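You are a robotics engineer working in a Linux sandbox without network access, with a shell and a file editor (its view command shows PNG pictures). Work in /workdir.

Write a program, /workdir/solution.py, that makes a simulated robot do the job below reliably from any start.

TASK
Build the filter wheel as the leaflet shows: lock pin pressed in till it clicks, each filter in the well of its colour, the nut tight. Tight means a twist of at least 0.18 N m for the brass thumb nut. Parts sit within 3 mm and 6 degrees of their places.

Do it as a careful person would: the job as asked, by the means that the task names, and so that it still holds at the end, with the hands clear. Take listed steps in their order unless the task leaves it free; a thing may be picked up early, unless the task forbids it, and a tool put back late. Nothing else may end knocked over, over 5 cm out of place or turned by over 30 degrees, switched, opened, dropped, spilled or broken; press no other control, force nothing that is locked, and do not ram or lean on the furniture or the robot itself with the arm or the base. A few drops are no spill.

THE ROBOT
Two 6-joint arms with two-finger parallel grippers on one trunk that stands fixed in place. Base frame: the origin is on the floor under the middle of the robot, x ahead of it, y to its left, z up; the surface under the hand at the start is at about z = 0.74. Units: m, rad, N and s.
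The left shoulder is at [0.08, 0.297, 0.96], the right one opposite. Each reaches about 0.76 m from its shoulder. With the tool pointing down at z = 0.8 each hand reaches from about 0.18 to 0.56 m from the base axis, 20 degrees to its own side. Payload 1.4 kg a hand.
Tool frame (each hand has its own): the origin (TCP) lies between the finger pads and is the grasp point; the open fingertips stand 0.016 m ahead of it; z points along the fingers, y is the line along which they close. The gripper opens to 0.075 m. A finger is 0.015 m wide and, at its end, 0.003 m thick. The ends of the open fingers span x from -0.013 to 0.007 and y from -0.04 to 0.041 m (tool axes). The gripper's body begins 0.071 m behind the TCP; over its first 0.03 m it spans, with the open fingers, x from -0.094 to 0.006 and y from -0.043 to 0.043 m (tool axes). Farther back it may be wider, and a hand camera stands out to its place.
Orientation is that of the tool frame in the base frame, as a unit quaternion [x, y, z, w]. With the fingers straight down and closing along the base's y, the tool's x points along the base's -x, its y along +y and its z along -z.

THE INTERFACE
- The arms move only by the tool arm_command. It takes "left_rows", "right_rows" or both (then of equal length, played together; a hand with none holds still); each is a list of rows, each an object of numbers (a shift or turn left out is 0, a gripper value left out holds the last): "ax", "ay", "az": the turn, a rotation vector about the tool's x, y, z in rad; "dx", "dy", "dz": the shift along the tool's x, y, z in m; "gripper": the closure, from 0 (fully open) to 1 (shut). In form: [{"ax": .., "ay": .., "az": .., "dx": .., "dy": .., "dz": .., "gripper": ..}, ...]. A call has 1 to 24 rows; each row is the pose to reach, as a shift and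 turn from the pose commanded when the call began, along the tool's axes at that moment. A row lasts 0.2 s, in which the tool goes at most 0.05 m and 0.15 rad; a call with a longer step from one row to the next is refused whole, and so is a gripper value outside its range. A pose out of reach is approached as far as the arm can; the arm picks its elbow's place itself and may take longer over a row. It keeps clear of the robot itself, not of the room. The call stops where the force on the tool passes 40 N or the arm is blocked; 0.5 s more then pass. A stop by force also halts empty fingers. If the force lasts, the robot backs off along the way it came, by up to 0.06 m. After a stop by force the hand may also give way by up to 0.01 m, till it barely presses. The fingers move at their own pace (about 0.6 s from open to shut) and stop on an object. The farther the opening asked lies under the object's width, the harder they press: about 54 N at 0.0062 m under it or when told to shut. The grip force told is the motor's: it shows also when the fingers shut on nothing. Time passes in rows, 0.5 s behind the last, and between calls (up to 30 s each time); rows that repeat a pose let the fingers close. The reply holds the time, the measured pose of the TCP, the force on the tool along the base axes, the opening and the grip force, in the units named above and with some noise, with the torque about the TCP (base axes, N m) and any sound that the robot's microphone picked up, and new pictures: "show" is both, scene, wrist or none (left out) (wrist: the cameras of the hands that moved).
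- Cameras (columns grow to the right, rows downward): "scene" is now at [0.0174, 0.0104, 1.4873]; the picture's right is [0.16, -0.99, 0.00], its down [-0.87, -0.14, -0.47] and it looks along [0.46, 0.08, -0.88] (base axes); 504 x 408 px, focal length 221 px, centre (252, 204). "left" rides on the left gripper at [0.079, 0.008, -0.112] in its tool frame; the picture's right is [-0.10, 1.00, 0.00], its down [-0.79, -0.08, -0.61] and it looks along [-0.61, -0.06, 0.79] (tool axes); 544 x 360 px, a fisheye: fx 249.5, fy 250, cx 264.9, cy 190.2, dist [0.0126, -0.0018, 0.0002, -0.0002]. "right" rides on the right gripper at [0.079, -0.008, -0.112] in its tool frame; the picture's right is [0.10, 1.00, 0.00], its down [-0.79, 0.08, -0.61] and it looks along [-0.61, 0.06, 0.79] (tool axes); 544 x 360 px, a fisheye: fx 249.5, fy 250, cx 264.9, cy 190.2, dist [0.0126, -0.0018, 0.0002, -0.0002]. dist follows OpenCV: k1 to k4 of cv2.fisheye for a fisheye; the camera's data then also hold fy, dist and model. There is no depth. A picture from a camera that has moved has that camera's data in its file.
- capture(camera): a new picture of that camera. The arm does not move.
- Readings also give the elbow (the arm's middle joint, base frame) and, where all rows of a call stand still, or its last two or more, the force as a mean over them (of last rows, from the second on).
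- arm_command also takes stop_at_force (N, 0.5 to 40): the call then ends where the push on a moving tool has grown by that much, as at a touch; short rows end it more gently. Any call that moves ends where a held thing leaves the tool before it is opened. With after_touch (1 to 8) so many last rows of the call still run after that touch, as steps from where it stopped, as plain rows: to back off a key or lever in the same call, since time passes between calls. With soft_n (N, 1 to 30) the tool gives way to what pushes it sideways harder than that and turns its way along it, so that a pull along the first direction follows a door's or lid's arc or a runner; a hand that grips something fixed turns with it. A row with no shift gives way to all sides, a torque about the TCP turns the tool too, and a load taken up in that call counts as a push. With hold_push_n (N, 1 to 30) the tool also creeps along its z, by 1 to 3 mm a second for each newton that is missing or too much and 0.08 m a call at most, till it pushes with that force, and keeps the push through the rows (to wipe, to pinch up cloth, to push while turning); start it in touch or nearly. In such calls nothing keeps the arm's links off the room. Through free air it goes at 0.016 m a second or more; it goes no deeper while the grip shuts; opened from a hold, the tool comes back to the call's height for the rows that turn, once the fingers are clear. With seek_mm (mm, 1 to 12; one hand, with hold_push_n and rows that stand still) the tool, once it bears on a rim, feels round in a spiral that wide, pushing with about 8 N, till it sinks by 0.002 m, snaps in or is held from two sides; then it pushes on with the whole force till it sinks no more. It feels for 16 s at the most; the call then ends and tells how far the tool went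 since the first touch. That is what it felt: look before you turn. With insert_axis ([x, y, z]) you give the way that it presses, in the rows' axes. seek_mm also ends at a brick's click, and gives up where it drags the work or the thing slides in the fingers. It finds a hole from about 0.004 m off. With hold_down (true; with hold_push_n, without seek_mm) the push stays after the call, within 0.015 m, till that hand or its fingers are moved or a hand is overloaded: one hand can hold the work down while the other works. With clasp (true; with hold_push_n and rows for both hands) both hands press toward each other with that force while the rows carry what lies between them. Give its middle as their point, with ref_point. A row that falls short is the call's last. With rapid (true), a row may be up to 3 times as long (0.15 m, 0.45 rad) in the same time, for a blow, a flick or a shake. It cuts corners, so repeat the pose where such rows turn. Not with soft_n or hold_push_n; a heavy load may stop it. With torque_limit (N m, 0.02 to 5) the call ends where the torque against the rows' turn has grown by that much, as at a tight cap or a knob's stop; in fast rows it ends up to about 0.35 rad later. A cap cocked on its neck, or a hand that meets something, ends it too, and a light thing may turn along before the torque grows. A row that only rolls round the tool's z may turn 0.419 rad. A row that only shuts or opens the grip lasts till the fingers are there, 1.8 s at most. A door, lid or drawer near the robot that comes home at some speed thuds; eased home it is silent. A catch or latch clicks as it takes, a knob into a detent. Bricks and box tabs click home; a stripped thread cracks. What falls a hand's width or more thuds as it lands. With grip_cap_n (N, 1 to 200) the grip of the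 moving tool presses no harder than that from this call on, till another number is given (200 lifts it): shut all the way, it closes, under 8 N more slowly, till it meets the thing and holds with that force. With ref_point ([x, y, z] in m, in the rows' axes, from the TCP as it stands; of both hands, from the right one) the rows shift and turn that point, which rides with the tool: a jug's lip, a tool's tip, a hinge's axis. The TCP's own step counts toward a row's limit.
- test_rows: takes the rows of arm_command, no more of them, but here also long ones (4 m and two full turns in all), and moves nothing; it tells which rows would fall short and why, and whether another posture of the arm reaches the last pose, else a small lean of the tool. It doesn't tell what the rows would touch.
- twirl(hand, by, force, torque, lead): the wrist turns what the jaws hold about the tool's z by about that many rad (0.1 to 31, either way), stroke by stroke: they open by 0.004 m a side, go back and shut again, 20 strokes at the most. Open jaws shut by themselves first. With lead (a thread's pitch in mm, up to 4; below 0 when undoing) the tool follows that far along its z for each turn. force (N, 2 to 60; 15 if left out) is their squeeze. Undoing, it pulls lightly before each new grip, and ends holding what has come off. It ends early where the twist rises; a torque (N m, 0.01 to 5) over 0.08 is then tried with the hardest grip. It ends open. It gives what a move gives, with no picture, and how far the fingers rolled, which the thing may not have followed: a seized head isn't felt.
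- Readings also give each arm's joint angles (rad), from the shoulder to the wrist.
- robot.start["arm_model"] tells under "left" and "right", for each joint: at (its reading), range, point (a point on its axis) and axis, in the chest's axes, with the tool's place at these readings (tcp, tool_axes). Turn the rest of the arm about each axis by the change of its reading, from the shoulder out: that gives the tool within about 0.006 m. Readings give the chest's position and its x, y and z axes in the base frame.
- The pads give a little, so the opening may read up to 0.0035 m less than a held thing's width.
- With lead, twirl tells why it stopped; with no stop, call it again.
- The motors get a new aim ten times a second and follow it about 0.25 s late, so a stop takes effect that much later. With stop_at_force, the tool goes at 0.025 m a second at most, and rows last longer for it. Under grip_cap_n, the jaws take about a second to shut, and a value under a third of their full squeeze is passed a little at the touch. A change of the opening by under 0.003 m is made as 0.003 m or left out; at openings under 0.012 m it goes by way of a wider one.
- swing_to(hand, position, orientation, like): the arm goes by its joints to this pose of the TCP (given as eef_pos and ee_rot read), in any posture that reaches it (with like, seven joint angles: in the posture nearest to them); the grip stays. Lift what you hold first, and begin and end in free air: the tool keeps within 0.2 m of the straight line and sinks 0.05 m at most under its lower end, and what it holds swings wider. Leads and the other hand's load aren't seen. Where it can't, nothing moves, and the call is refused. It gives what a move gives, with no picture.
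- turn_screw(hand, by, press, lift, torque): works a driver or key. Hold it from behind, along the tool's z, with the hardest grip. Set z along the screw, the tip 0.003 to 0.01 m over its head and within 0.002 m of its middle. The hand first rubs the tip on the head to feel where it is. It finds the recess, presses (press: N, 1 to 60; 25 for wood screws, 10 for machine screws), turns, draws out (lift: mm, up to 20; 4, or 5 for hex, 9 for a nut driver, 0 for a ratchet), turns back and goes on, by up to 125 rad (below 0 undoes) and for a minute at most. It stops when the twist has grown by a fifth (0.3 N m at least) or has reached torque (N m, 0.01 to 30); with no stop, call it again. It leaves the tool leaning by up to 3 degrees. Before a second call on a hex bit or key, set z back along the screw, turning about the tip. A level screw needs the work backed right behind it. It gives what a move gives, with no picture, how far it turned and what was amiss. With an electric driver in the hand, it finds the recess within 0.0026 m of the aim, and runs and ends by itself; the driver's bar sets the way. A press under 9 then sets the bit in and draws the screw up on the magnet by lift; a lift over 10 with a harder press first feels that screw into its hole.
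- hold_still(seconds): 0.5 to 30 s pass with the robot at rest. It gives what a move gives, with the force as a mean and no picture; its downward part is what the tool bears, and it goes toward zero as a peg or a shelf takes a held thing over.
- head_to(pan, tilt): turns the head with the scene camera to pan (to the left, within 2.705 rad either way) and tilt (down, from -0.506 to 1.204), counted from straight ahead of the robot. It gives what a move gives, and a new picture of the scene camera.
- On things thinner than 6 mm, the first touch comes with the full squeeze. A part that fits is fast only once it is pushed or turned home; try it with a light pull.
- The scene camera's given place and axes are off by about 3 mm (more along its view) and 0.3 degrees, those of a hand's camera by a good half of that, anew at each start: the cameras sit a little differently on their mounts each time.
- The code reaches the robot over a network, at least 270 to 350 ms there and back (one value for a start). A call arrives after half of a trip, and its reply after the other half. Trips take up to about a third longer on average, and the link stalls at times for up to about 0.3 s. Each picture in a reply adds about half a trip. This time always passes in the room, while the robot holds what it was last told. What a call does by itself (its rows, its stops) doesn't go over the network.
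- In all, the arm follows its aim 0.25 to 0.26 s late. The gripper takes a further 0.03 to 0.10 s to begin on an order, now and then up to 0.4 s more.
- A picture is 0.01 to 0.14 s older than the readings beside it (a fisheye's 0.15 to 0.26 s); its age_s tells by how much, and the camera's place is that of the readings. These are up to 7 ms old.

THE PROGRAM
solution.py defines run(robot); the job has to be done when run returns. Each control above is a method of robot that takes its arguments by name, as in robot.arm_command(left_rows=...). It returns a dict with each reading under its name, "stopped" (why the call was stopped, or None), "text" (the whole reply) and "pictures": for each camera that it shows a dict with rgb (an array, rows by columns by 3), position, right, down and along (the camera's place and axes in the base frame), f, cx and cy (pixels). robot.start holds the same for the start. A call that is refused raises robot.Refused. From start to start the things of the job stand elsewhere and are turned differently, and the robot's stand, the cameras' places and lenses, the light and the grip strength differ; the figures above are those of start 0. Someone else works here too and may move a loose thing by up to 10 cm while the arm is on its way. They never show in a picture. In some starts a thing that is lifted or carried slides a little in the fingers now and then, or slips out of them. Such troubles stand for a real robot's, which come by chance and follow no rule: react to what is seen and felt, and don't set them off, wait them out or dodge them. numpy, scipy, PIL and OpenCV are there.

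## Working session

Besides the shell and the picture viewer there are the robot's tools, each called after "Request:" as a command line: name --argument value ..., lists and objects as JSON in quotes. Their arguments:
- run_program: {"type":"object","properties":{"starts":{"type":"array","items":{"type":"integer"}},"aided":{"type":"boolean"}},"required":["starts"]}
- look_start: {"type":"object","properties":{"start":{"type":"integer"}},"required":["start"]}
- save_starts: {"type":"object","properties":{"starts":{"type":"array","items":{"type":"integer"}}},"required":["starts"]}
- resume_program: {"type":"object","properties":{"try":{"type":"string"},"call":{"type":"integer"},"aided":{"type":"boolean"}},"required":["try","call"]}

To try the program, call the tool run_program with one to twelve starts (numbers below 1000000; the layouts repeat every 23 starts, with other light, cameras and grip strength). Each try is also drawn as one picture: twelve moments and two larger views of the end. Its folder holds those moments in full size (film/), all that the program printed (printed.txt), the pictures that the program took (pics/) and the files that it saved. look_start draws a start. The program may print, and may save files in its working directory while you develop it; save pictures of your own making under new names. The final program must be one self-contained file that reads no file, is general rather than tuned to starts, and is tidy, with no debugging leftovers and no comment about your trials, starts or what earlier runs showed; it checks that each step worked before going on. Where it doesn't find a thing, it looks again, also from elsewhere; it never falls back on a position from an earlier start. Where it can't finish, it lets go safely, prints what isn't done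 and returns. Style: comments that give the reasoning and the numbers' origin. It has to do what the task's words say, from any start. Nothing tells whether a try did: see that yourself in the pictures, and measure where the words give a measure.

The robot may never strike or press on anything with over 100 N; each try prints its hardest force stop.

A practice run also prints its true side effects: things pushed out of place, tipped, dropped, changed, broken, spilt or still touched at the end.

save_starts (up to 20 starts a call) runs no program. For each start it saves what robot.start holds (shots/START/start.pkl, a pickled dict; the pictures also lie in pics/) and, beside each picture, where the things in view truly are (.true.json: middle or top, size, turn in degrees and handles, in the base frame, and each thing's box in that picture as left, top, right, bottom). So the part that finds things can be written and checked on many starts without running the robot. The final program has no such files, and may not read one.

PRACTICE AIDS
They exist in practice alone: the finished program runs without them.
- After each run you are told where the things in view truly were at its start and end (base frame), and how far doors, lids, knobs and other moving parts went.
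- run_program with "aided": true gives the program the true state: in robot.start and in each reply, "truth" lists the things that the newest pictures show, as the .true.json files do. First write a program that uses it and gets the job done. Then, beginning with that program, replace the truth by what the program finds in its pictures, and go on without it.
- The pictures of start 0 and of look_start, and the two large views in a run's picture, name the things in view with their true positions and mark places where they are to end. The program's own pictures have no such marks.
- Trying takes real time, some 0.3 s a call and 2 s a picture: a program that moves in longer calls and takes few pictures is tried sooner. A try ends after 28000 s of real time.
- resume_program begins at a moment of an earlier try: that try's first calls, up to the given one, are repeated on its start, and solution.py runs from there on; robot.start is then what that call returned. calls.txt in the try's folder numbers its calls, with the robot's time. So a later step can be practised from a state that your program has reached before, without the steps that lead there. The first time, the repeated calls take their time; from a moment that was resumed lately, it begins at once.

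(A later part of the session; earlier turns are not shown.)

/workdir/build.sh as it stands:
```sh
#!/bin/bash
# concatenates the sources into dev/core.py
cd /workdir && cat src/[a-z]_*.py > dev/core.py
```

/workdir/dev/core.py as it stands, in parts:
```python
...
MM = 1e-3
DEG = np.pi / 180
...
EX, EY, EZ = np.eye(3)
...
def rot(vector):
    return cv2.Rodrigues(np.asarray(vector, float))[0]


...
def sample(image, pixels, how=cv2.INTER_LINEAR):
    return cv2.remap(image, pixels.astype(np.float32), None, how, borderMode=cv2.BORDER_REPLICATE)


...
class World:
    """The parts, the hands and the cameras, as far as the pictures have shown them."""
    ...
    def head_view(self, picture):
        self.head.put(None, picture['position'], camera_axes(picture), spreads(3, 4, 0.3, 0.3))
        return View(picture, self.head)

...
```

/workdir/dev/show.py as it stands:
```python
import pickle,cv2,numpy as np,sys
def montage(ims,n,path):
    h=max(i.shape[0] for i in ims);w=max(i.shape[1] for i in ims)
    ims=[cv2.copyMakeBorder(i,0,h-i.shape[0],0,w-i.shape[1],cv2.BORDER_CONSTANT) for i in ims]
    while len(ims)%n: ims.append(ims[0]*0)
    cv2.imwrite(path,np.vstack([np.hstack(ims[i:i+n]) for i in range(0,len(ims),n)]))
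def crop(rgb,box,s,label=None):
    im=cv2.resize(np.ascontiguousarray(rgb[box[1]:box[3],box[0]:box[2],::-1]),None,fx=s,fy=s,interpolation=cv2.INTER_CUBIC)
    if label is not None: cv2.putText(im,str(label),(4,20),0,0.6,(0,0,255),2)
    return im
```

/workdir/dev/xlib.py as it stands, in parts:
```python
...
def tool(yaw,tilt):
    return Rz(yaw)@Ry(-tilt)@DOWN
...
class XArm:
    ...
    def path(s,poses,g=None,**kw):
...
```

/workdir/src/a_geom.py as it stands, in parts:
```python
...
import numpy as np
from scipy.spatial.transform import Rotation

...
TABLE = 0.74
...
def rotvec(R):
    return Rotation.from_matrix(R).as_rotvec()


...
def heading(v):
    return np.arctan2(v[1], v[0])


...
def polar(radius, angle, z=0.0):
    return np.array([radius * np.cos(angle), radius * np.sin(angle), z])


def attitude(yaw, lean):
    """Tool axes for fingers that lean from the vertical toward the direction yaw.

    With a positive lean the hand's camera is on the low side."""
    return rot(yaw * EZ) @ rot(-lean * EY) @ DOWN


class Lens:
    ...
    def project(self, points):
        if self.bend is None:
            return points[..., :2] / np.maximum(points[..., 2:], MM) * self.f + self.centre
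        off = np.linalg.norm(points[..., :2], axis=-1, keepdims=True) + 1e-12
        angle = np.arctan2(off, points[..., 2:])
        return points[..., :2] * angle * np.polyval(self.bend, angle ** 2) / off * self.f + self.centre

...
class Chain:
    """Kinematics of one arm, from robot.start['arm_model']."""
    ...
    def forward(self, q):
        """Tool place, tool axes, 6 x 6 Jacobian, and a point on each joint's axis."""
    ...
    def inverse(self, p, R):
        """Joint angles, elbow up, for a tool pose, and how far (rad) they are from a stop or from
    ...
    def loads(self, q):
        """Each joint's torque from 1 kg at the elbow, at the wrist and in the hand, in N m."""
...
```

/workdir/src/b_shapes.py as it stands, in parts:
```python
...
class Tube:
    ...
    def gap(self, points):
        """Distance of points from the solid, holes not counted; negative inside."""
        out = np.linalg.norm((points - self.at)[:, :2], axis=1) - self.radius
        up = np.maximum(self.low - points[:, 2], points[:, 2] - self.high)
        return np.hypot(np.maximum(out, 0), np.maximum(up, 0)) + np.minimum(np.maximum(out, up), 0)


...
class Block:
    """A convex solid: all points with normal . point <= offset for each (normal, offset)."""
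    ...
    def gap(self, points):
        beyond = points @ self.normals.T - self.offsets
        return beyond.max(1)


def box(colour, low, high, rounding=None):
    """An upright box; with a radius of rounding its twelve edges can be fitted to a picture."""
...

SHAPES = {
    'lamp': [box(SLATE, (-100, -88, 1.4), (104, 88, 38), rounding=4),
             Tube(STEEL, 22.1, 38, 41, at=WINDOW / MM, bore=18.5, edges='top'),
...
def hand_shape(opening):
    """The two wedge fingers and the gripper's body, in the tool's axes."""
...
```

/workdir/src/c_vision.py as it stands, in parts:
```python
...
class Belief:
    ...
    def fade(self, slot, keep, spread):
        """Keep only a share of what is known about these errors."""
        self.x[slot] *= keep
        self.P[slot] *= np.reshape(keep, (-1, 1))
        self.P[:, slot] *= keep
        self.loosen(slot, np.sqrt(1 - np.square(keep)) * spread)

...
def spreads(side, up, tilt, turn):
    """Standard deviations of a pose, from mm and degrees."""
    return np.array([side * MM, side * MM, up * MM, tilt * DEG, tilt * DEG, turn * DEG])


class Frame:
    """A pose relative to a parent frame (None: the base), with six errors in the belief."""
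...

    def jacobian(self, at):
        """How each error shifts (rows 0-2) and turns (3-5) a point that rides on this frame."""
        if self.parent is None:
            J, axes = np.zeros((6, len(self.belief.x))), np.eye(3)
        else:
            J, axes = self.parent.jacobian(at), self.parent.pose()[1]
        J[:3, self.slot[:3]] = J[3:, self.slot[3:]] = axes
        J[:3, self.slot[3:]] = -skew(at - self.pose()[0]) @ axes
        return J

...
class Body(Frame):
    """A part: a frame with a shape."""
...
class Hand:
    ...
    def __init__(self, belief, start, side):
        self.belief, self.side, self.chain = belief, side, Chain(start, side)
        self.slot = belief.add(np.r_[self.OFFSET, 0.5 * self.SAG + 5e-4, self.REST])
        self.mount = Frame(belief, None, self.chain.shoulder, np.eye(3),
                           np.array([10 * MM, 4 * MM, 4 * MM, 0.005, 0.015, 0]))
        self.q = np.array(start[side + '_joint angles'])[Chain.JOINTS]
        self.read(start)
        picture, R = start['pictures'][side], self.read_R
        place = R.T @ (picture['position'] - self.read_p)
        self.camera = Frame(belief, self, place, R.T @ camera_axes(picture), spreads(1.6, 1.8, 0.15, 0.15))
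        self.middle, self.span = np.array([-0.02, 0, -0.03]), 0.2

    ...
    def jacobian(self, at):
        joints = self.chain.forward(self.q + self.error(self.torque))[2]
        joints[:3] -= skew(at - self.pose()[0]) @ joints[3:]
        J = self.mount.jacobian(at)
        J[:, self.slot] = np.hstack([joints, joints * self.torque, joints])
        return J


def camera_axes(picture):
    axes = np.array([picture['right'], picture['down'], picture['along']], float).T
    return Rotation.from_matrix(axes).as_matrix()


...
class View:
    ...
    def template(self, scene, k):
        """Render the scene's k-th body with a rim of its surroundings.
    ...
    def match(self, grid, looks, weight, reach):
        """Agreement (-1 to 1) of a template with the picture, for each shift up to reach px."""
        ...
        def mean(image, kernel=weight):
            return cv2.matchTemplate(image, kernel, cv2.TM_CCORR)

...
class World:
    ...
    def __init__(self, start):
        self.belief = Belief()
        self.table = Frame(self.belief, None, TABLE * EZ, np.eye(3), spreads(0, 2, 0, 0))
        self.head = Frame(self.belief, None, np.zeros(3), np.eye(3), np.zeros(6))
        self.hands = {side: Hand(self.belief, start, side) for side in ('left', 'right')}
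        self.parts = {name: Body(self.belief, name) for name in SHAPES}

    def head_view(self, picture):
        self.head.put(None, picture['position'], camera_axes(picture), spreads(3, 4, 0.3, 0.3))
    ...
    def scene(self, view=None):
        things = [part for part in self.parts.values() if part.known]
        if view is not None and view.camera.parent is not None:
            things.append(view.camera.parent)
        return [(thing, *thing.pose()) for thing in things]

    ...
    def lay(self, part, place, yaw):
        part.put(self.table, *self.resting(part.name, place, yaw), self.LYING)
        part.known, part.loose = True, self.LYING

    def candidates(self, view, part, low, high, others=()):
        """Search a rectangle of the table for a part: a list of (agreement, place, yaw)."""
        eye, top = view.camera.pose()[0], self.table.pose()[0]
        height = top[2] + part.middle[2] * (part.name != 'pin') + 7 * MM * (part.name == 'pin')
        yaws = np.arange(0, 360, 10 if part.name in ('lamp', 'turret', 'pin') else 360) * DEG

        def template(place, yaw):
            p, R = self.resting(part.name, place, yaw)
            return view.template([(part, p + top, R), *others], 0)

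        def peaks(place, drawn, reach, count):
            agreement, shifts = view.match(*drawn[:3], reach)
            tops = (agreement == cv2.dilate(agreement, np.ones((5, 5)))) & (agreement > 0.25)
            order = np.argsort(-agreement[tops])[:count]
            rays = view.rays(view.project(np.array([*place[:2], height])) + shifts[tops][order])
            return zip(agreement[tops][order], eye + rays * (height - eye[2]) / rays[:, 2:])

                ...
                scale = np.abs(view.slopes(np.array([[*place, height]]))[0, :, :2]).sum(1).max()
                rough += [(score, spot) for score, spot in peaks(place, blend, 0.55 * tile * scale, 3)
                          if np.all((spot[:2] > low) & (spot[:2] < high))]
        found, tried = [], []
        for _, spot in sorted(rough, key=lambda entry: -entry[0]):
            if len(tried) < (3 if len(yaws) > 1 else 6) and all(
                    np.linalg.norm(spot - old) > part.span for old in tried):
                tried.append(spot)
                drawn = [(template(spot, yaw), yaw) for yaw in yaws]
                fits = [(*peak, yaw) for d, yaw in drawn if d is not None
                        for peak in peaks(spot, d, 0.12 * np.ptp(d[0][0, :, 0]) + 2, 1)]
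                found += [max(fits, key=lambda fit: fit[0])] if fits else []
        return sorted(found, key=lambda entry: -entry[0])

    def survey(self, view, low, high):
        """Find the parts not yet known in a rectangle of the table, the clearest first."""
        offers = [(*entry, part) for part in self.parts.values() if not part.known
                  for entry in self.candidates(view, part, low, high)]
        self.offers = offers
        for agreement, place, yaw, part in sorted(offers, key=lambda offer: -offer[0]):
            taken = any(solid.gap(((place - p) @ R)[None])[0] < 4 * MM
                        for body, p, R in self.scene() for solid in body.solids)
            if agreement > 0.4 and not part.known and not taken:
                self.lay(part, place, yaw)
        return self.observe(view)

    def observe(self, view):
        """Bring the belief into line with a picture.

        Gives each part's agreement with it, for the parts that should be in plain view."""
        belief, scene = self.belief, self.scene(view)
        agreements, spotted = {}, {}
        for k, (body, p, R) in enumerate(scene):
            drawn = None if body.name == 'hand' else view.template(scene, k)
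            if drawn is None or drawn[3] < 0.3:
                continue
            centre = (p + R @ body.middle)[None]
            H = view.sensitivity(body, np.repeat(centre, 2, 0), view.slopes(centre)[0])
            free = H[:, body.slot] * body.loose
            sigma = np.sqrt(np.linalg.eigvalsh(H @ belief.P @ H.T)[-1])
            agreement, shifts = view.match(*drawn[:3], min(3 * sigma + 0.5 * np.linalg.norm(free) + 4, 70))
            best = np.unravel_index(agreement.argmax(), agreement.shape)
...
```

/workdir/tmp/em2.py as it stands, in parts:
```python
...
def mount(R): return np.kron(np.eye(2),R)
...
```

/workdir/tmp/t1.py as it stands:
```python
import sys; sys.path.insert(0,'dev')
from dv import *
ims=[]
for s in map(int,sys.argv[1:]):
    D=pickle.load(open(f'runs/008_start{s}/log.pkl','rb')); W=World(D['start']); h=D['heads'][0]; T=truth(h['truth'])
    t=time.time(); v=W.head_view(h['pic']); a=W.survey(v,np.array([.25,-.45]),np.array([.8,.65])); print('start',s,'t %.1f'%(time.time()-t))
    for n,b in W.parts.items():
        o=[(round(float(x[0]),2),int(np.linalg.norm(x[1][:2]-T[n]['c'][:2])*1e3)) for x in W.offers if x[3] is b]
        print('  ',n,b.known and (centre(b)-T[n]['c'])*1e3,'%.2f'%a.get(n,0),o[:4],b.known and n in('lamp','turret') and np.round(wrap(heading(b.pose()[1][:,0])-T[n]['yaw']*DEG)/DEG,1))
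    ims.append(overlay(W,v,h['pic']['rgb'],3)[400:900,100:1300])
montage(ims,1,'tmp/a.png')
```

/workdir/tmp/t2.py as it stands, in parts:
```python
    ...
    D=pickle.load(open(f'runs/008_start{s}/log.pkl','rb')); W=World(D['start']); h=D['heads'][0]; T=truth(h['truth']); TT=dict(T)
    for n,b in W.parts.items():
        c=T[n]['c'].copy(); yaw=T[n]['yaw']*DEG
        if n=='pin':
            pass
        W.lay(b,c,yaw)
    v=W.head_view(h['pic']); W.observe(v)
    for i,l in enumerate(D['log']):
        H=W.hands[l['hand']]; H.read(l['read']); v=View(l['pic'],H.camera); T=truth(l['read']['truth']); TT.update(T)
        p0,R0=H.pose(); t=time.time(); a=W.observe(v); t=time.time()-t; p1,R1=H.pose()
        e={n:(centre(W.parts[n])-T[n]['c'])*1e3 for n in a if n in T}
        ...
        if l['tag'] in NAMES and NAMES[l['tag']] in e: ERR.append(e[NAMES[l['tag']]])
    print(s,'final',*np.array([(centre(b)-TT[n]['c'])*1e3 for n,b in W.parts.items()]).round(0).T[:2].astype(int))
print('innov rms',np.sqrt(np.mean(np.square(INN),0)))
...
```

```bash
cd /workdir && cat > solution.py <<'E'
import sys; sys.path.insert(0,'/workdir/dev')
from dv import *
def run(robot):
    f=open('log.txt','w'); side='left'; c=Chain(robot.start,side)
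    p=c.shoulder*[1,1,0]+polar(.42,.1,.87); R=attitude(.1,10*DEG); q0=c.inverse(p,R)[0]
    r=robot.swing_to(hand=side,position=p.tolist(),orientation=Rotation.from_matrix(R).as_quat().tolist()); aim=[q0]
    def show(tag,r):
        q=np.array(r[side+'_joint angles'])[Chain.JOINTS]
        print(tag,'t %.1f'%r['t'],'b',((aim[0]-q)*1e3).round(0).astype(int),'q',((q-q0)*1e3).round(0).astype(int),'dp',(np.array(r[side+'_eef_pos'])-c.forward(aim[0])[0])*1e3,r[side+'_ft_force'],file=f)
    def send(qs):
        p,R=c.forward(aim[0])[:2]; rows=[]
        for q in qs:
            a,B=c.forward(q)[:2]; rows.append(dict(zip(('dx','dy','dz','ax','ay','az'),map(float,np.r_[(a-p)@R,rotvec(R.T@B)]))))
        aim[0]=qs[-1]; return robot.arm_command(left_rows=rows)
    show('swing',r)
    s=np.array([1,1,-1,1,1,1.])
    for sg,n in((1,2),(-1,8)):
        send([q0-sg*s*.05*k/3 for k in(1,2,3)]); show('arrive%d'%sg,send([q0-sg*s*.05*(1-k/n) for k in range(1,n+1)]))
        for t in(.5,1,3,8): show('  wait',robot.hold_still(seconds=t))
    send([q0-s*.05*k/3 for k in(1,2,3)]); show('arrive',send([q0-s*.05*(1-k/4) for k in range(1,5)]))
    for k in range(6): show('  on',send([aim[0]+s*.002]))
    for k in range(9): show('  back',send([aim[0]-s*.004]))
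    for amp,n,per in((1.5,12,1),(2,20,2),(1.5,20,1)):
      for sg in(1,-1):
        send([q0-sg*s*.05*k/3 for k in(1,2,3)]); send([q0-sg*s*.05*(1-k/4) for k in range(1,5)])
        d=np.array([4,12,12,8,5,5])*1e-3*s
        show('dither %s %s %s'%(amp,n,per),send([q0+d*amp*(-1)**(k//per)*(1-(k//per)*per/n) for k in range(n)]+[q0]))
      show('  wait',robot.hold_still(seconds=4))
E
```

```text
(no output)
```

Request:
run_program --starts '[0,1]'

```text
start 0: the program ran to its end; ended at 120 s after 51 calls; force stops 0; side effects: none; picture: runs/009_start0/film.png
truly, at the start (base frame, m): filter viewer lamp middle [0.46, 0.138, 0.792], turned -90.0 degrees; opal diffuser middle [0.389, 0.555, 0.746], turned -51.0 degrees; brass collar middle [0.34, 0.252, 0.747], turned -180.0 degrees; filter turret middle [0.523, 0.385, 0.757], turned 8.0 degrees; red filter cell middle [0.479, -0.048, 0.748], turned 124.0 degrees; orange filter cell middle [0.39, -0.056, 0.748], turned -25.0 degrees; yellow filter cell middle [0.419, -0.004, 0.748], turned 89.0 degrees; green filter cell middle [0.626, -0.212, 0.748], turned -44.0 degrees; blue filter cell middle [0.333, -0.029, 0.748], turned 163.0 degrees; purple filter cell middle [0.326, 0.14, 0.748], turned 173.0 degrees; keeper ring middle [0.46, -0.148, 0.747], turned 44.0 degrees; thick washer middle [0.304, -0.123, 0.745], turned -109.0 degrees; brass thumb nut middle [0.703, -0.15, 0.747], turned 90.0 degrees; lock pin middle [0.332, 0.202, 0.747], turned -86.0 degrees; pin holder middle [0.375, 0.475, 0.75], turned -90.0 degrees
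truly, at the end (base frame, m): filter viewer lamp middle [0.46, 0.138, 0.792], turned -90.0 degrees; opal diffuser middle [0.389, 0.555, 0.746], turned -51.0 degrees; brass collar middle [0.34, 0.252, 0.747], turned -180.0 degrees; filter turret middle [0.523, 0.385, 0.757], turned 8.0 degrees; red filter cell middle [0.479, -0.048, 0.748], turned 124.0 degrees; orange filter cell middle [0.39, -0.056, 0.748], turned -25.0 degrees; yellow filter cell middle [0.419, -0.004, 0.748], turned 89.0 degrees; green filter cell middle [0.626, -0.212, 0.748], turned -44.0 degrees; blue filter cell middle [0.333, -0.029, 0.748], turned 163.0 degrees; purple filter cell middle [0.326, 0.14, 0.748], turned 173.0 degrees; keeper ring middle [0.46, -0.148, 0.747], turned 44.0 degrees; thick washer middle [0.304, -0.123, 0.745], turned -109.0 degrees; brass thumb nut middle [0.703, -0.15, 0.747], turned 90.0 degrees; lock pin middle [0.332, 0.202, 0.747], turned -86.0 degrees; pin holder middle [0.375, 0.475, 0.75], turned -90.0 degrees; leaflet middle [0.742, 0.215, 0.873], turned -88.0 degrees

start 1: the program ran to its end; ended at 119 s after 51 calls; force stops 0; side effects: none; picture: runs/009_start1/film.png
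truly, at the start (base frame, m): filter viewer lamp middle [0.438, 0.213, 0.792], turned -95.0 degrees; opal diffuser middle [0.27, 0.183, 0.746], turned -63.0 degrees; brass collar middle [0.309, 0.366, 0.747], turned -36.0 degrees; filter turret middle [0.483, 0.491, 0.757], turned 67.0 degrees; red filter cell middle [0.595, 0.216, 0.748], turned 74.0 degrees; orange filter cell middle [0.551, -0.207, 0.748], turned -45.0 degrees; yellow filter cell middle [0.451, -0.075, 0.748], turned 27.0 degrees; green filter cell middle [0.431, -0.193, 0.748], turned -157.0 degrees; blue filter cell middle [0.285, -0.097, 0.748], turned 112.0 degrees; purple filter cell middle [0.558, 0.018, 0.748], turned -178.0 degrees; keeper ring middle [0.363, 0.014, 0.747], turned -66.0 degrees; thick washer middle [0.264, -0.02, 0.745], turned -53.0 degrees; brass thumb nut middle [0.352, -0.115, 0.747], turned 110.0 degrees; lock pin middle [0.287, 0.434, 0.747], turned 34.0 degrees; pin holder middle [0.325, 0.525, 0.75], turned -90.0 degrees
truly, at the end (base frame, m): filter viewer lamp middle [0.438, 0.213, 0.792], turned -95.0 degrees; opal diffuser middle [0.27, 0.183, 0.746], turned -63.0 degrees; brass collar middle [0.309, 0.366, 0.747], turned -36.0 degrees; filter turret middle [0.483, 0.491, 0.757], turned 67.0 degrees; red filter cell middle [0.595, 0.216, 0.748], turned 74.0 degrees; orange filter cell middle [0.551, -0.207, 0.748], turned -45.0 degrees; yellow filter cell middle [0.451, -0.075, 0.748], turned 27.0 degrees; green filter cell middle [0.431, -0.193, 0.748], turned -157.0 degrees; blue filter cell middle [0.285, -0.097, 0.748], turned 112.0 degrees; purple filter cell middle [0.558, 0.018, 0.748], turned -178.0 degrees; keeper ring middle [0.363, 0.014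, 0.747], turned -66.0 degrees; thick washer middle [0.264, -0.02, 0.745], turned -53.0 degrees; brass thumb nut middle [0.352, -0.115, 0.747], turned 110.0 degrees; lock pin middle [0.287, 0.434, 0.747], turned 34.0 degrees; pin holder middle [0.325, 0.525, 0.75], turned -90.0 degrees; leaflet middle [0.745, 0.184, 0.873], turned -92.0 degrees
```

```bash
cd /workdir && ls runs | tail -3; cat runs/009_start0/log.txt; grep -v -e '  on' -e '  back' runs/009_start1/log.txt
```

```text
008_start8
009_start0
009_start1
swing t 1.3 b [-2 -2 -3 -5  2  0] q [ 2  2  3  5 -2  0] dp [-2.52 -0.91 -1.9 ] [-2.9, 0.0, -1.0]
arrive1 t 4.0 b [ 3  5 -3  2  4  3] q [-3 -5  3 -2 -4 -3] dp [-0.92  0.59  0.9 ] [-1.4, -0.4, -0.6]
  wait t 5.3 b [ 3  5 -3  2  5  5] q [-3 -5  3 -2 -5 -5] dp [-0.82  0.49  1.  ] [-2.0, -0.4, -0.1]
  wait t 7.2 b [ 3  5 -3  2  5  5] q [-3 -5  3 -2 -5 -5] dp [-0.72  0.49  1.  ] [-1.9, -0.5, -0.7]
  wait t 11.0 b [ 3  5 -3  2  5  5] q [-3 -5  3 -2 -5 -5] dp [-0.62  0.39  1.1 ] [-0.9, 0.3, -0.5]
  wait t 19.9 b [ 1  5 -2  2  5  5] q [-1 -5  2 -2 -5 -5] dp [-0.42  0.29  1.1 ] [-0.9, -0.6, -0.1]
arrive-1 t 23.8 b [ -2 -13   9  -7  -2  -3] q [ 2 13 -9  7  2  3] dp [-0.12 -0.31 -2.7 ] [1.2, 0.0, 1.2]
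  wait t 25.2 b [ -2 -13   9  -7  -3  -3] q [ 2 13 -9  7  3  3] dp [-0.22 -0.31 -2.8 ] [1.2, -0.9, 0.3]
  wait t 27.0 b [ -2 -13   9  -7  -3  -3] q [ 2 13 -9  7  3  3] dp [-0.22 -0.31 -2.7 ] [1.0, 0.1, 0.2]
  wait t 30.8 b [ -2 -13   9  -7  -3  -3] q [ 2 13 -9  7  3  3] dp [-0.32 -0.21 -2.7 ] [0.3, -0.5, 1.1]
  wait t 39.7 b [ -2 -13   9  -7  -3  -3] q [ 2 13 -9  7  3  3] dp [-0.42 -0.01 -2.7 ] [1.2, -0.2, 1.1]
arrive t 42.8 b [5 3 2 0 2 2] q [-5 -3 -2  0 -2 -2] dp [0.48 2.19 1.8 ] [-0.9, -0.5, 0.8]
  on t 43.9 b [3 5 0 2 6 2] q [-1 -3 -2  0 -4  0] dp [0.68 1.19 2.11] [-1.1, -0.3, -0.8]
  on t 45.0 b [ 5  7 -2  4  8  2] q [-1 -3 -2  0 -4  2] dp [0.49 1.19 2.02] [-0.9, 0.1, -0.1]
  on t 46.0 b [ 4  7 -4  6  4  4] q [ 2 -1 -2  0  2  2] dp [0.39 0.78 1.63] [-1.3, 0.0, 0.0]
  on t 47.1 b [ 6  9 -6  8  6  6] q [ 2 -1 -2  0  2  2] dp [0.4  1.38 1.93] [-1.0, 0.1, 0.0]
  on t 48.1 b [ 4  8 -8  9  3  7] q [ 6  2 -2  1  7  3] dp [0.31 1.38 1.44] [-1.3, 0.2, 0.8]
  on t 49.2 b [  5  10 -10  11   5   7] q [ 7  2 -2  1  7  5] dp [0.42 1.48 1.75] [-0.4, 0.4, -0.1]
  back t 50.3 b [ 4  6 -3  3  3  3] q [ 4  2 -5  5  5  5] dp [0.1  1.18 1.23] [0.6, -0.3, 0.8]
  back t 51.3 b [ 0  2  1 -1 -1  1] q [ 4  2 -5  5  5  3] dp [0.19 0.09 0.72] [-0.4, -0.6, 0.8]
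  back t 52.4 b [-4 -2  5 -7 -5 -3] q [ 4  2 -5  7  5  3] dp [-0.02 -1.01  0.4 ] [-0.7, -0.2, -1.5]
  back t 53.5 b [-5 -6  6 -4 -4 -6] q [ 1  2 -2  0  0  2] dp [ 0.58 -1.51 -0.82] [1.5, 0.7, 0.1]
  back t 54.5 b [-5 -9  8 -6 -8 -8] q [-3  1  0 -2  0  0] dp [ 0.28 -1.21 -1.24] [1.7, 0.0, 0.4]
  back t 55.6 b [ -4  -7   5  -6  -5 -10] q [-8 -5  7 -6 -7 -2] dp [-0.72 -1.41 -1.87] [1.1, 0.2, -0.3]
  back t 56.7 b [ -3 -10   9 -10  -2  -4] q [-13  -6   7  -6 -14 -12] dp [-0.71 -0.8  -1.89] [1.0, -0.3, -0.8]
  back t 57.7 b [-1 -5  1 -2 -2 -4] q [-19 -15  19 -18 -18 -16] dp [-0.69 -0.5  -1.42] [1.0, 0.3, 0.3]
  back t 58.8 b [-4 -9  5 -6 -6 -7] q [-20 -15  19 -18 -18 -17] dp [-0.57 -1.   -2.15] [0.5, 0.0, 0.7]
dither 1.5 12 1 t 65.3 b [-1  1 -2  0  0 -2] q [ 1 -1  2  0  0  2] dp [-0.82 -0.41 -0.2 ] [0.3, -1.1, 0.2]
dither 1.5 12 1 t 72.0 b [-1  1  0 -3 -2 -2] q [ 1 -1  0  3  2  2] dp [-0.42 -0.21  0.6 ] [-0.8, 0.3, -0.1]
  wait t 76.9 b [-1  1  0 -3 -2 -2] q [ 1 -1  0  3  2  2] dp [-0.32 -0.21  0.7 ] [-0.8, 0.4, 0.6]
dither 2 20 2 t 85.1 b [-1  1 -2 -1  2  0] q [ 1 -1  2  1 -2  0] dp [-0.62 -0.41  0.4 ] [0.2, -0.8, 0.8]
dither 2 20 2 t 93.4 b [-1 -2  0 -1  0  0] q [1 2 0 1 0 0] dp [-0.52 -0.11 -0.5 ] [-0.2, 0.5, 0.0]
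  wait t 98.2 b [-1 -1  0 -1  0  0] q [1 1 0 1 0 0] dp [-0.62 -0.11 -0.5 ] [0.8, -0.2, -0.1]
dither 1.5 20 1 t 106.4 b [-1  3 -3 -1 -2 -2] q [ 1 -3  3  1  2  2] dp [-1.22  0.09  0.3 ] [-2.0, 0.0, 0.2]
dither 1.5 20 1 t 114.7 b [-2  1  2 -5 -2 -2] q [ 2 -1 -2  5  2  2] dp [-0.62 -0.41  1.3 ] [-0.7, -0.5, 0.3]
  wait t 119.6 b [-2  1  2 -5 -2 -2] q [ 2 -1 -2  5  2  2] dp [-0.52 -0.41  1.3 ] [0.5, 0.2, -1.0]
swing t 1.3 b [-2 -1  0 -5  4  0] q [ 2  1  0  5 -4  0] dp [-1.02 -1.03  0.  ] [-2.9, -0.4, 0.2]
arrive1 t 4.1 b [ 0  3 -2  4  2  5] q [ 0 -3  2 -4 -2 -5] dp [0.28 0.27 0.7 ] [2.6, 0.6, -0.6]
  wait t 5.5 b [ 0  3 -2  4  2  7] q [ 0 -3  2 -4 -2 -7] dp [0.28 0.27 0.5 ] [-0.6, 0.6, 0.5]
  wait t 7.3 b [ 0  3 -2  4  2  7] q [ 0 -3  2 -4 -2 -7] dp [0.28 0.17 0.5 ] [-0.2, 0.7, 0.7]
  wait t 11.2 b [ 0  3 -2  4  2  7] q [ 0 -3  2 -4 -2 -7] dp [0.28 0.17 0.5 ] [0.4, 0.1, 0.7]
  wait t 20.1 b [-2  3 -2  4  2  5] q [ 2 -3  2 -4 -2 -5] dp [0.28 0.07 0.4 ] [0.2, -0.3, -0.3]
arrive-1 t 24.0 b [-5 -6  2 -1 -5 -9] q [ 5  6 -2  1  5  9] dp [-0.52 -1.03 -1.8 ] [3.9, -0.2, 0.2]
  wait t 25.3 b [-3 -6  2 -1 -5 -9] q [ 3  6 -2  1  5  9] dp [-0.62 -0.73 -2.1 ] [1.6, 0.5, -0.2]
  wait t 27.1 b [-3 -6  2 -1 -5 -9] q [ 3  6 -2  1  5  9] dp [-0.62 -0.63 -2.1 ] [2.3, 0.7, -0.3]
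  wait t 31.0 b [-3 -6  0 -1 -5 -9] q [3 6 0 1 5 9] dp [-0.72 -0.63 -2.1 ] [1.4, -0.1, 0.3]
  wait t 39.8 b [-3 -6  0 -1 -5 -9] q [3 6 0 1 5 9] dp [-0.82 -0.53 -2.1 ] [0.9, -0.8, -0.4]
arrive t 42.9 b [  2  10 -12   9   5   2] q [ -2 -10  12  -9  -5  -2] dp [-0.82  0.47  1.1 ] [-2.6, -0.8, -0.5]
dither 1.5 12 1 t 65.3 b [-2  1 -3  2  0  2] q [ 2 -1  3 -2  0 -2] dp [-0.52 -0.03  0.  ] [-0.3, 0.6, 0.2]
dither 1.5 12 1 t 71.8 b [-3 -1  0 -1 -2  0] q [3 1 0 1 2 0] dp [-0.32 -0.53  0.2 ] [-0.2, 0.0, -0.9]
  wait t 76.7 b [-3 -1  0 -1 -2  0] q [3 1 0 1 2 0] dp [-0.32 -0.53  0.2 ] [-0.8, -0.9, 0.0]
dither 2 20 2 t 84.8 b [-2 -1 -2  2 -2 -2] q [ 2  1  2 -2  2  2] dp [-0.12  0.17 -0.8 ] [0.1, 0.5, -0.2]
dither 2 20 2 t 93.0 b [ 0 -2 -2  0  0  0] q [0 2 2 0 0 0] dp [-0.52  0.27 -1.1 ] [-0.1, 0.4, 0.3]
  wait t 97.9 b [ 0 -2 -2  0  0  0] q [0 2 2 0 0 0] dp [-0.42  0.27 -1.  ] [0.1, -0.4, -0.1]
dither 1.5 20 1 t 106.2 b [-2 -1  0  0  0  0] q [2 1 0 0 0 0] dp [-0.42 -0.13 -0.3 ] [-0.4, 0.9, -0.2]
dither 1.5 20 1 t 114.3 b [-2  1  0  0  0  0] q [ 2 -1  0  0  0  0] dp [ 0.08 -0.23  0.2 ] [-0.3, -0.1, -0.6]
  wait t 119.1 b [-2  1  0  0  0  0] q [ 2 -1  0  0  0  0] dp [ 0.18 -0.23  0.1 ] [0.6, 1.1, 0.9]
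```

```bash
cd /workdir && export OMP_NUM_THREADS=1
cat > tmp/m.py <<'E'
import sys; sys.path.insert(0,'dev')
from dv import *
import glob,json
for s in range(23):
    T={}
    for f in glob.glob(f'shots/{s}/pics/*.true.json'):
        J=json.load(open(f)); J=J if isinstance(J,list) else J['things']
        T.update({t['name']:t for t in J})
    l=T.get('leaflet'); print(s,l and (l['centre'],l['size'],l['yaw'],l['tilt']),T['filter viewer lamp']['centre'][:2],end=' | ' if s%2==0 else '\n')
D=pickle.load(open('runs/008_start1/log.pkl','rb')); W=World(D['start']); v=W.head_view(D['heads'][1]['pic'])
ims=[]
for tilt in(35,):
    u,w=np.meshgrid(np.arange(-240,240,.6),np.arange(190,-190,-.6)); R=rot(-2*DEG*EZ)
    X=np.array([.745,.184,.873])+(u[...,None]*-EY+w[...,None]*np.array([np.sin(tilt*DEG),0,np.cos(tilt*DEG)]))@R.T*MM
    ims.append(sample(D['heads'][1]['pic']['rgb'][...,::-1].copy(),v.project(X),cv2.INTER_CUBIC))
o=[]
for s in (1,3,4,6):
    D=pickle.load(open(f'runs/008_start{s}/log.pkl','rb')); v=W.head_view(D['heads'][0]['pic'])
    y,x=np.meshgrid(np.arange(.9,-.9,-.0045),np.arange(.95,.1,-.0054)); o.append(sample(D['heads'][0]['pic']['rgb'][...,::-1].copy(),v.project(np.dstack([x,y,x*0+.74]))))
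im=np.vstack([np.hstack(o[:2]),np.hstack(o[2:])])
montage(ims+[im],2,'tmp/a.png')
E
python tmp/m.py
```

```text
0 None [0.46, 0.138] | 1 None [0.438, 0.213]
2 None [0.469, 0.117] | 3 None [0.529, 0.069]
4 None [0.532, 0.04] | 5 None [0.443, 0.115]
6 None [0.522, 0.1] | 7 None [0.4, 0.24]
8 None [0.46, 0.138] | 9 None [0.417, 0.133]
10 None [0.522, 0.041] | 11 None [0.523, -0.009]
12 None [0.539, 0.179] | 13 None [0.433, 0.238]
14 None [0.51, -0.012] | 15 None [0.535, 0.016]
16 None [0.476, 0.111] | 17 None [0.46, 0.138]
18 None [0.458, 0.172] | 19 None [0.505, 0.154]
20 None [0.483, 0.118] | 21 None [0.48, 0.141]
22 None [0.459, 0.075] | 
```

View /workdir/tmp/a.png

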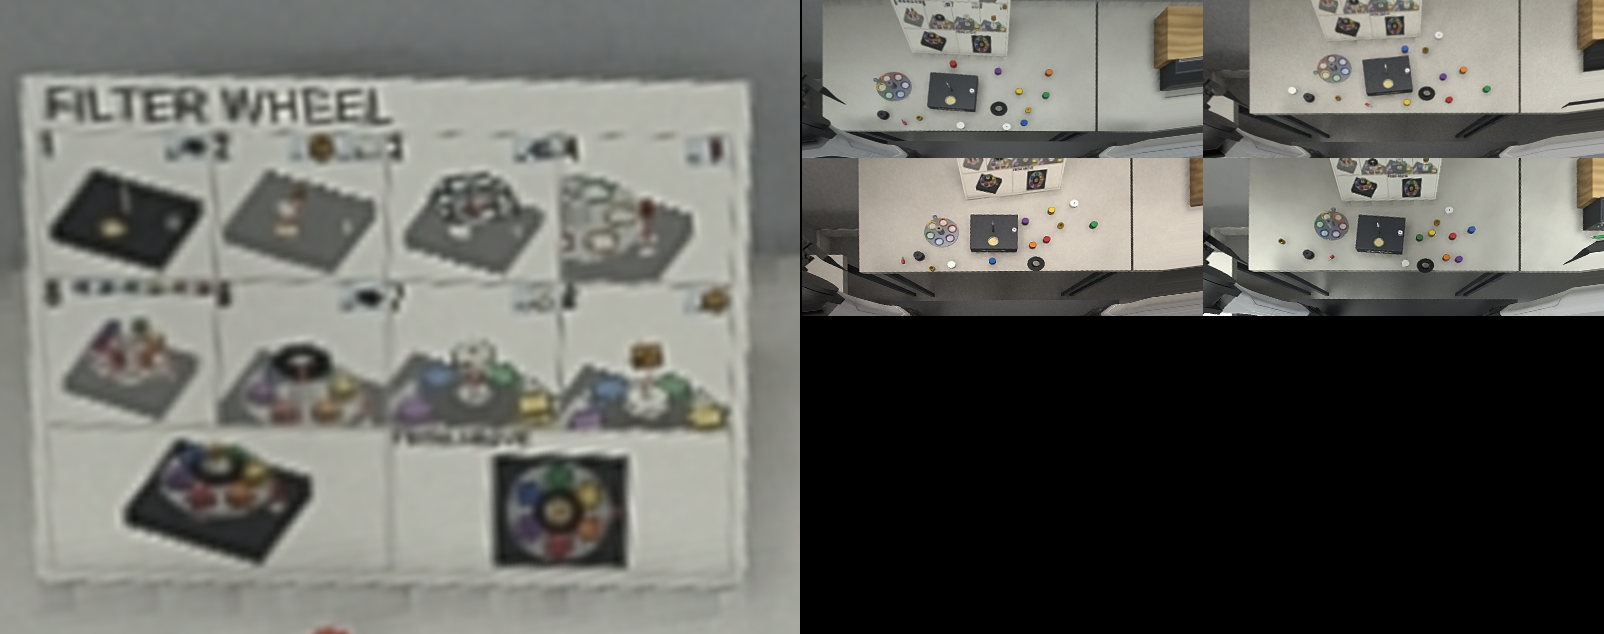

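```bash
cd /workdir && export OMP_NUM_THREADS=1; python - <<'E'
s=open('src/b_shapes.py').read()
s=s.replace('''SHAPES = {
''','''def leaflet():
    """An A3 sheet that leans back by 30 degrees, with its pictures as dark patches."""
    up, back = np.array([0.5, 0, 0.866]), np.array([0.866, 0, -0.5])

    def patch(shade, left, right, low, high, proud=0.3, deep=0):
        planes = [(*up, high), (*-up, -low), (*EY, -left), (*-EY, right), (*-back, proud), (*back, deep)]
        middle = up * (low + high) / 2 - EY * (left + right) / 2
        return Block((shade,) * 3, planes, middle, np.hypot(right - left, high - low) / 2 + deep)

    return [patch(1.4, -212, 212, 0, 303, proud=0, deep=6),
            patch(0.2, -145, -60, 22, 72), patch(0.25, 62, 142, 9, 74),
            patch(0.5, -190, -120, 105, 148), patch(0.55, -102, 199, 92, 130),
            patch(0.15, -194, -117, 193, 237), patch(0.5, -93, 172, 190, 232),
            patch(0.6, -206, 0, 272, 292)]


SHAPES = {
    'floor': [box((np.nan,) * 3, (-1500, -1500, -2), (0, 1500, -1))],   # masks what lies off the table
    'leaflet': leaflet(),
''')
open('src/b_shapes.py','w').write(s)
s=open('src/c_vision.py').read()
s=s.replace("drawn = None if body.name == 'hand' else view.template(scene, k)","drawn = None if body.name in ('hand', 'floor', 'leaflet') else view.template(scene, k)")
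s=s.replace("""        yaws = np.arange(0, 360, 10 if part.name in ('lamp', 'turret', 'pin') else 360) * DEG
""","""        yaws = np.arange(0, 360, 10 if part.name in ('lamp', 'turret', 'pin') else 360) * DEG
        if part.name == 'leaflet':
            yaws = np.arange(-18, 19, 3) * DEG
        others = [thing for thing in self.scene(view) if thing[0] is not part]
""").replace("def candidates(self, view, part, low, high, others=()):","def candidates(self, view, part, low, high):")
s=s.replace("height = top[2] + part.middle[2] * (part.name != 'pin') + 7 * MM * (part.name == 'pin')","height = top[2] + (7 * MM if part.name == 'pin' else part.middle[2] * (part.name != 'leaflet'))")
a=s.index("    def survey("); b=s.index("    def observe(")
s=s[:a]+'''    def find_table_edge(self, view):
        """The table's front edge is the step from dark to bright that runs along the base's y."""
        x, y = np.meshgrid(np.arange(0.12, 0.5, 0.002), np.arange(-0.25, 0.45, 0.01))
        ground = sample(view.light, view.project(np.dstack([x, y, np.full_like(x, TABLE)])))
        profile = np.median(np.minimum(ground.mean(2), 0.6), axis=0)
        edge = x[0, 2 + np.argmax(profile[4:] - profile[:-4])]
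        self.lay(self.parts['floor'], (edge + 5 * MM, 0), 0)

    def survey(self, view):
        """Find the parts not yet known anywhere within the arms' reach."""
        if not self.parts['floor'].known:
            self.find_table_edge(view)
        low, high = np.array([self.parts['floor'].p[0] - 0.01, -0.5]), np.array([0.85, 0.75])
        for name in ('lamp', 'turret', 'leaflet'):
            part = self.parts[name]
            found = [] if part.known else self.candidates(view, part, low, high)
            self.offers[name] = found
            if found and found[0][0] > 0.45:
                self.lay(part, *found[0][1:])
        # The small parts resemble each other, so the spots are shared out among them as a whole.
        wanted, spots, offers = [part for part in self.parts.values() if not part.known], [], {}
        for i, part in enumerate(wanted):
            self.offers[part.name] = self.candidates(view, part, low, high)
            for agreement, place, yaw in self.offers[part.name]:
                if agreement > 0.45 and self.room(place[None], part)[0] > 0:
                    near = [j for j, spot in enumerate(spots) if np.linalg.norm(spot - place) < 16 * MM]
                    spots += [] if near else [place]
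                    offers.setdefault((i, near[0] if near else len(spots) - 1), (agreement, place, yaw))
        worth = np.zeros((len(wanted), len(spots)))
        for pair, offer in offers.items():
            worth[pair] = offer[0] ** 3
        for pair in zip(*linear_sum_assignment(-worth)):
            if pair in offers:
                self.lay(wanted[pair[0]], *offers[pair][1:])
        return self.observe(view)

    def room(self, points, *apart):
        """How far each point is from the nearest known thing, those named left out."""
        room = np.full(len(points), np.inf)
        centre = points.mean(0)
        extent = np.linalg.norm(points - centre, axis=1).max()
        for body, p, R in self.scene():
            near = np.linalg.norm(p + R @ body.middle - centre) < body.span + extent + 0.05
            if near and body not in apart and body.name != 'floor':
                local = (points - p) @ R
                room = np.minimum(room, np.min([solid.gap(local) for solid in body.solids], axis=0))
        return room

'''+s[b:]
s=s.replace("        self.parts = {name: Body(self.belief, name) for name in SHAPES}\n","        self.parts = {name: Body(self.belief, name) for name in SHAPES}\n        self.offers = {}\n")
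# exact readings
a=s.index("        self.q = np.array(start[side + '_joint angles'])"); b=s.index("    def jacobian(self, at):\n        joints")
s=s[:a]+'''        # At the start the tool's pose is known from the arm's model, to more digits than it reads.
        self.q, picture = self.chain.home, start['pictures'][side]
        self.lens_at = self.chain.tool.T @ (picture['position'] - self.chain.tcp)
        self.lens_axes = self.chain.tool.T @ camera_axes(picture)
        self.camera = Frame(belief, self, self.lens_at, self.lens_axes, spreads(1.6, 1.8, 0.15, 0.15))
        self.middle, self.span = np.array([-0.02, 0, -0.03]), 0.2
        self.read(start)

    def read(self, reply):
        # Angles and quaternion come rounded to about 0.1 degrees; a picture's axes are finer.
        picture = (reply.get('pictures') or {}).get(self.side)
        angles = np.array(reply[self.side + '_joint angles'])[Chain.JOINTS]
        R = camera_axes(picture) @ self.lens_axes.T if picture else self.chain.forward(angles)[1]
        q = self.chain.inverse(np.array(reply[self.side + '_eef_pos']), R)[0]
        keep = np.full(6, np.exp(-np.linalg.norm(q - self.q) / 1.0))
        keep[0] *= np.exp(-abs(q[0] - self.q[0]) / 0.01)    # the base joint has play both ways
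        self.belief.fade(self.slot[12:], keep, self.REST)
        self.q, self.torque = q, self.chain.loads(q)
        self.opening = reply[self.side + '_opening']
        self.solids = hand_shape(self.opening)

    def error(self, torque):
        offset, sag, rest = self.belief.x[self.slot].reshape(3, 6)
        return offset + (self.SAG + sag) * torque + rest

    def pose(self):
        p, R = self.chain.forward(self.q + self.error(self.torque))[:2]
        origin, axes = self.mount.pose()
        return origin + axes @ (p - self.chain.shoulder), axes @ R

    def joints_for(self, p, R):
        """The joint readings at which the tool truly has this pose, and their margin."""
        origin, axes = self.mount.pose()
        q, margin = self.chain.inverse(self.chain.shoulder + (p - origin) @ axes, axes.T @ R)
        q = q - self.error(self.chain.loads(q))
        return q, min(margin, np.min(q - self.chain.low), np.min(self.chain.high - q))

'''+s[b:]
open('src/c_vision.py','w').write(s)
s=open('src/a_geom.py').read()
s=s.replace("from scipy.spatial","from scipy.optimize import linear_sum_assignment\nfrom scipy.spatial")
open('src/a_geom.py','w').write(s)
s=open('tmp/t1.py').read()
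s=s.replace("W.survey(v,np.array([.25,-.45]),np.array([.8,.65]))","W.survey(v)")
a=s.index("    for n,b in W.parts"); b=s.index("    ims.append")
s=s[:a]+'''    out=[]
    for n,b in W.parts.items():
        if n not in T: out.append(f"{n}:{b.known and b.p[:2]} {heading(b.R[:,0])/DEG:.0f} {[round(float(x[0]),2) for x in W.offers.get(n,[])]}"); continue
        o=[(round(float(x[0]),2),int(np.linalg.norm(x[1][:2]-T[n]['c'][:2])*1e3)) for x in W.offers[n]]
        right=max([x[0] for x in o if x[1]<14],default=0); wrong=max([x[0] for x in o if x[1]>=14],default=0)
        e=np.linalg.norm(centre(b)-T[n]['c'])*1e3
        if e>8 or right<.7 or right-wrong<.05: out.append(f"{n}:{e:.0f}mm {right} {wrong}")
    print('   ',*out,sep=' | ')
'''+s[b:]
open('tmp/t1.py','w').write(s)
s=open('tmp/t2.py').read()
s=s.replace("H.read(l['read'])","H.read({**l['read'],'pictures':{l['hand']:l['pic']}})").replace("    for n,b in W.parts.items():\n","    W.find_table_edge(W.head_view(h['pic']))\n    for n,b in W.parts.items():\n        if n not in T: continue\n").replace("for n,b in W.parts.items()]","for n,b in W.parts.items() if n in TT]")
open('tmp/t2.py','w').write(s)
E
./build.sh; python tmp/t1.py 1 2 3 4 5 6 7 8; python tmp/t2.py 2 3 4 8
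```

```text
start 1 t 6.5
    | floor:[0.25 0.  ] 0 [] | leaflet:False 0 [0.32, 0.3] | turret:3mm 0.73 0.72 | diffuser:271mm 0 0.93 | yellow:2mm 0.9 0.87 | washer:174mm 0.85 0.94 | nut:2mm 0.87 0.88
start 2 t 6.7
    | floor:[0.3 0. ] 0 [] | leaflet:False 0 [0.44, 0.36] | turret:378mm 0 0.7 | collar:3mm 0.87 0.83 | diffuser:117mm 0.72 0.84 | holder:3mm 0.93 0.89 | yellow:1mm 0.85 0.83 | washer:457mm 0.85 0.86
start 3 t 6.6
    | floor:[0.34 0.  ] 0 [] | leaflet:False 0 [0.36, 0.32] | collar:2mm 0.94 0.94 | diffuser:4mm 0.85 0.89 | purple:2mm 0.95 0.95 | blue:1mm 0.81 0.95 | yellow:2mm 0.92 0.88 | nut:2mm 0.93 0.89
start 4 t 5.9
    | floor:[0.35 0.  ] 0 [] | leaflet:False 0 [0.32] | turret:224mm 0 0.67 | collar:7mm 0.79 0.77 | diffuser:159mm 0.6 0.8 | pin:478mm 0 0.75 | holder:8mm 0.88 0.67 | blue:80mm 0 0.68 | yellow:1mm 0.78 0.74 | orange:2mm 0.81 0.78 | washer:386mm 0.7 0.81
start 5 t 5.8
    | floor:[0.3 0. ] 0 [] | leaflet:False 0 [0.37, 0.34, 0.25] | turret:203mm 0 0.71 | collar:3mm 0.89 0.86 | diffuser:287mm 0.75 0.85 | yellow:3mm 0.89 0.87 | washer:276mm 0 0.86
start 6 t 6.1
    | floor:[0.2 0. ] 0 [] | leaflet:False 0 [0.4, 0.36, 0.27] | turret:298mm 0 0.69 | collar:4mm 0.7 0.8 | diffuser:1mm 0.7 0.81 | purple:1mm 0.8 0.76 | yellow:2mm 0.76 0.78 | orange:2mm 0.85 0.81 | keeper:2mm 0.84 0.79 | washer:456mm 0.61 0.83
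start 7 t 5.8
    | floor:[0.3 0. ] 0 [] | leaflet:False 0 [0.38, 0.31] | collar:4mm 0.86 0.86 | diffuser:264mm 0.64 0.81 | pin:886mm 0 0.57 | orange:4mm 0.86 0.82 | washer:665mm 0.64 0.79
start 8 t 5.8
    | floor:[0.3 0. ] 0 [] | leaflet:False 0 [0.42, 0.35] | turret:228mm 0 0.63 | collar:4mm 0.77 0.77 | diffuser:266mm 0 0.88 | pin:411mm 0 0.69 | holder:4mm 0.83 0.81 | purple:3mm 0.79 0.8 | yellow:3mm 0.76 0.73 | orange:5mm 0.82 0.81 | washer:71mm 0 0.91
2 final [-2 -3 -2 -1 -1 -2 -1 -1 -1 -1 -1 -1 -2 -1 -1] [ 0 -1  0  0  0  0 -1  0  0 -1  0  0 -1  0  0]
3 final [ 0  0  0 -1  0  0  0  0  0  0  1  0  1 -1  0] [ 0  0 -1  0 -1 -1  0  0 -1 -1  0 -1  0  0 -1]
4 final [-1 -1 -1 -1 -2 -2  0 -1  0  0  0  0  0  0 -1] [1 1 1 2 1 1 1 1 1 1 0 1 1 1 1]
8 final [ 0  0 -1  0 -2 -1  0  0  0  0  0  0  0  0  0] [ 0  1  1  0  0  0  0  0 -1 -1  0  0  0 -1  0]
innov rms [0.57 0.83 0.41 0.06 0.08 0.12]
target err [1.04 0.67 0.89]
```

```bash
cd /workdir && export OMP_NUM_THREADS=1; sed -i "s/others = \[thing for thing in self.scene(view) if thing\[0\] is not part\]/masks = [thing for thing in self.scene(view) if thing[0].name in ('floor', 'hand')]/; s/def template(place, yaw):/def template(place, yaw, others=()):/; s/drawn = \[(template(spot, yaw), yaw) for yaw in yaws\]/drawn = [(template(spot, yaw, masks), yaw) for yaw in yaws]/" src/c_vision.py; ./build.sh
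cat > tmp/m.py <<'E'
import sys; sys.path.insert(0,'dev')
from dv import *
D=pickle.load(open('runs/008_start1/log.pkl','rb')); W=World(D['start']); pic=D['heads'][0]['pic']; v=W.head_view(pic)
b=W.parts['leaflet']; W.lay(b,(.745-.076,.184),-2*DEG)
d=v.template(W.scene(),0); a,sh=v.match(*d[:3],10); print(a.max(),sh[np.unravel_index(a.argmax(),a.shape)])
f=lambda x:cv2.resize(np.clip(x*60+170,0,255).astype(np.uint8),None,fx=6,fy=6,interpolation=0)
ims=[f(np.repeat(d[1][...,:1],3,2)*d[2][...,None]),f(np.repeat(sample(v.features,d[0])[...,:1],3,2))]
D=pickle.load(open('runs/008_start6/log.pkl','rb')); pic=D['heads'][0]['pic']; v=W.head_view(pic)
x, y = np.meshgrid(np.arange(0.12, 0.5, 0.002), np.arange(-0.25, 0.45, 0.01))
g=sample(v.light, v.project(np.dstack([x, y, np.full_like(x, TABLE)]))); print(np.median(g.mean(2),0)[::5])
montage(ims+[pic['rgb'][...,::-1].copy()],3,'tmp/a.png')
E
python tmp/m.py
```

```text
0.4320236 [-3.  0.]
[0.08 0.08 0.09 0.09 0.09 0.09 0.09 0.13 0.36 0.29 0.28 0.25 0.23 0.24 0.25 0.27 0.28 0.27 0.26 0.26 0.24 0.24 0.39 1.13 1.04 1.06 1.08 1.03 0.94 0.84 0.76 0.77 0.86 0.81 0.83 0.85 0.87 0.91]
```

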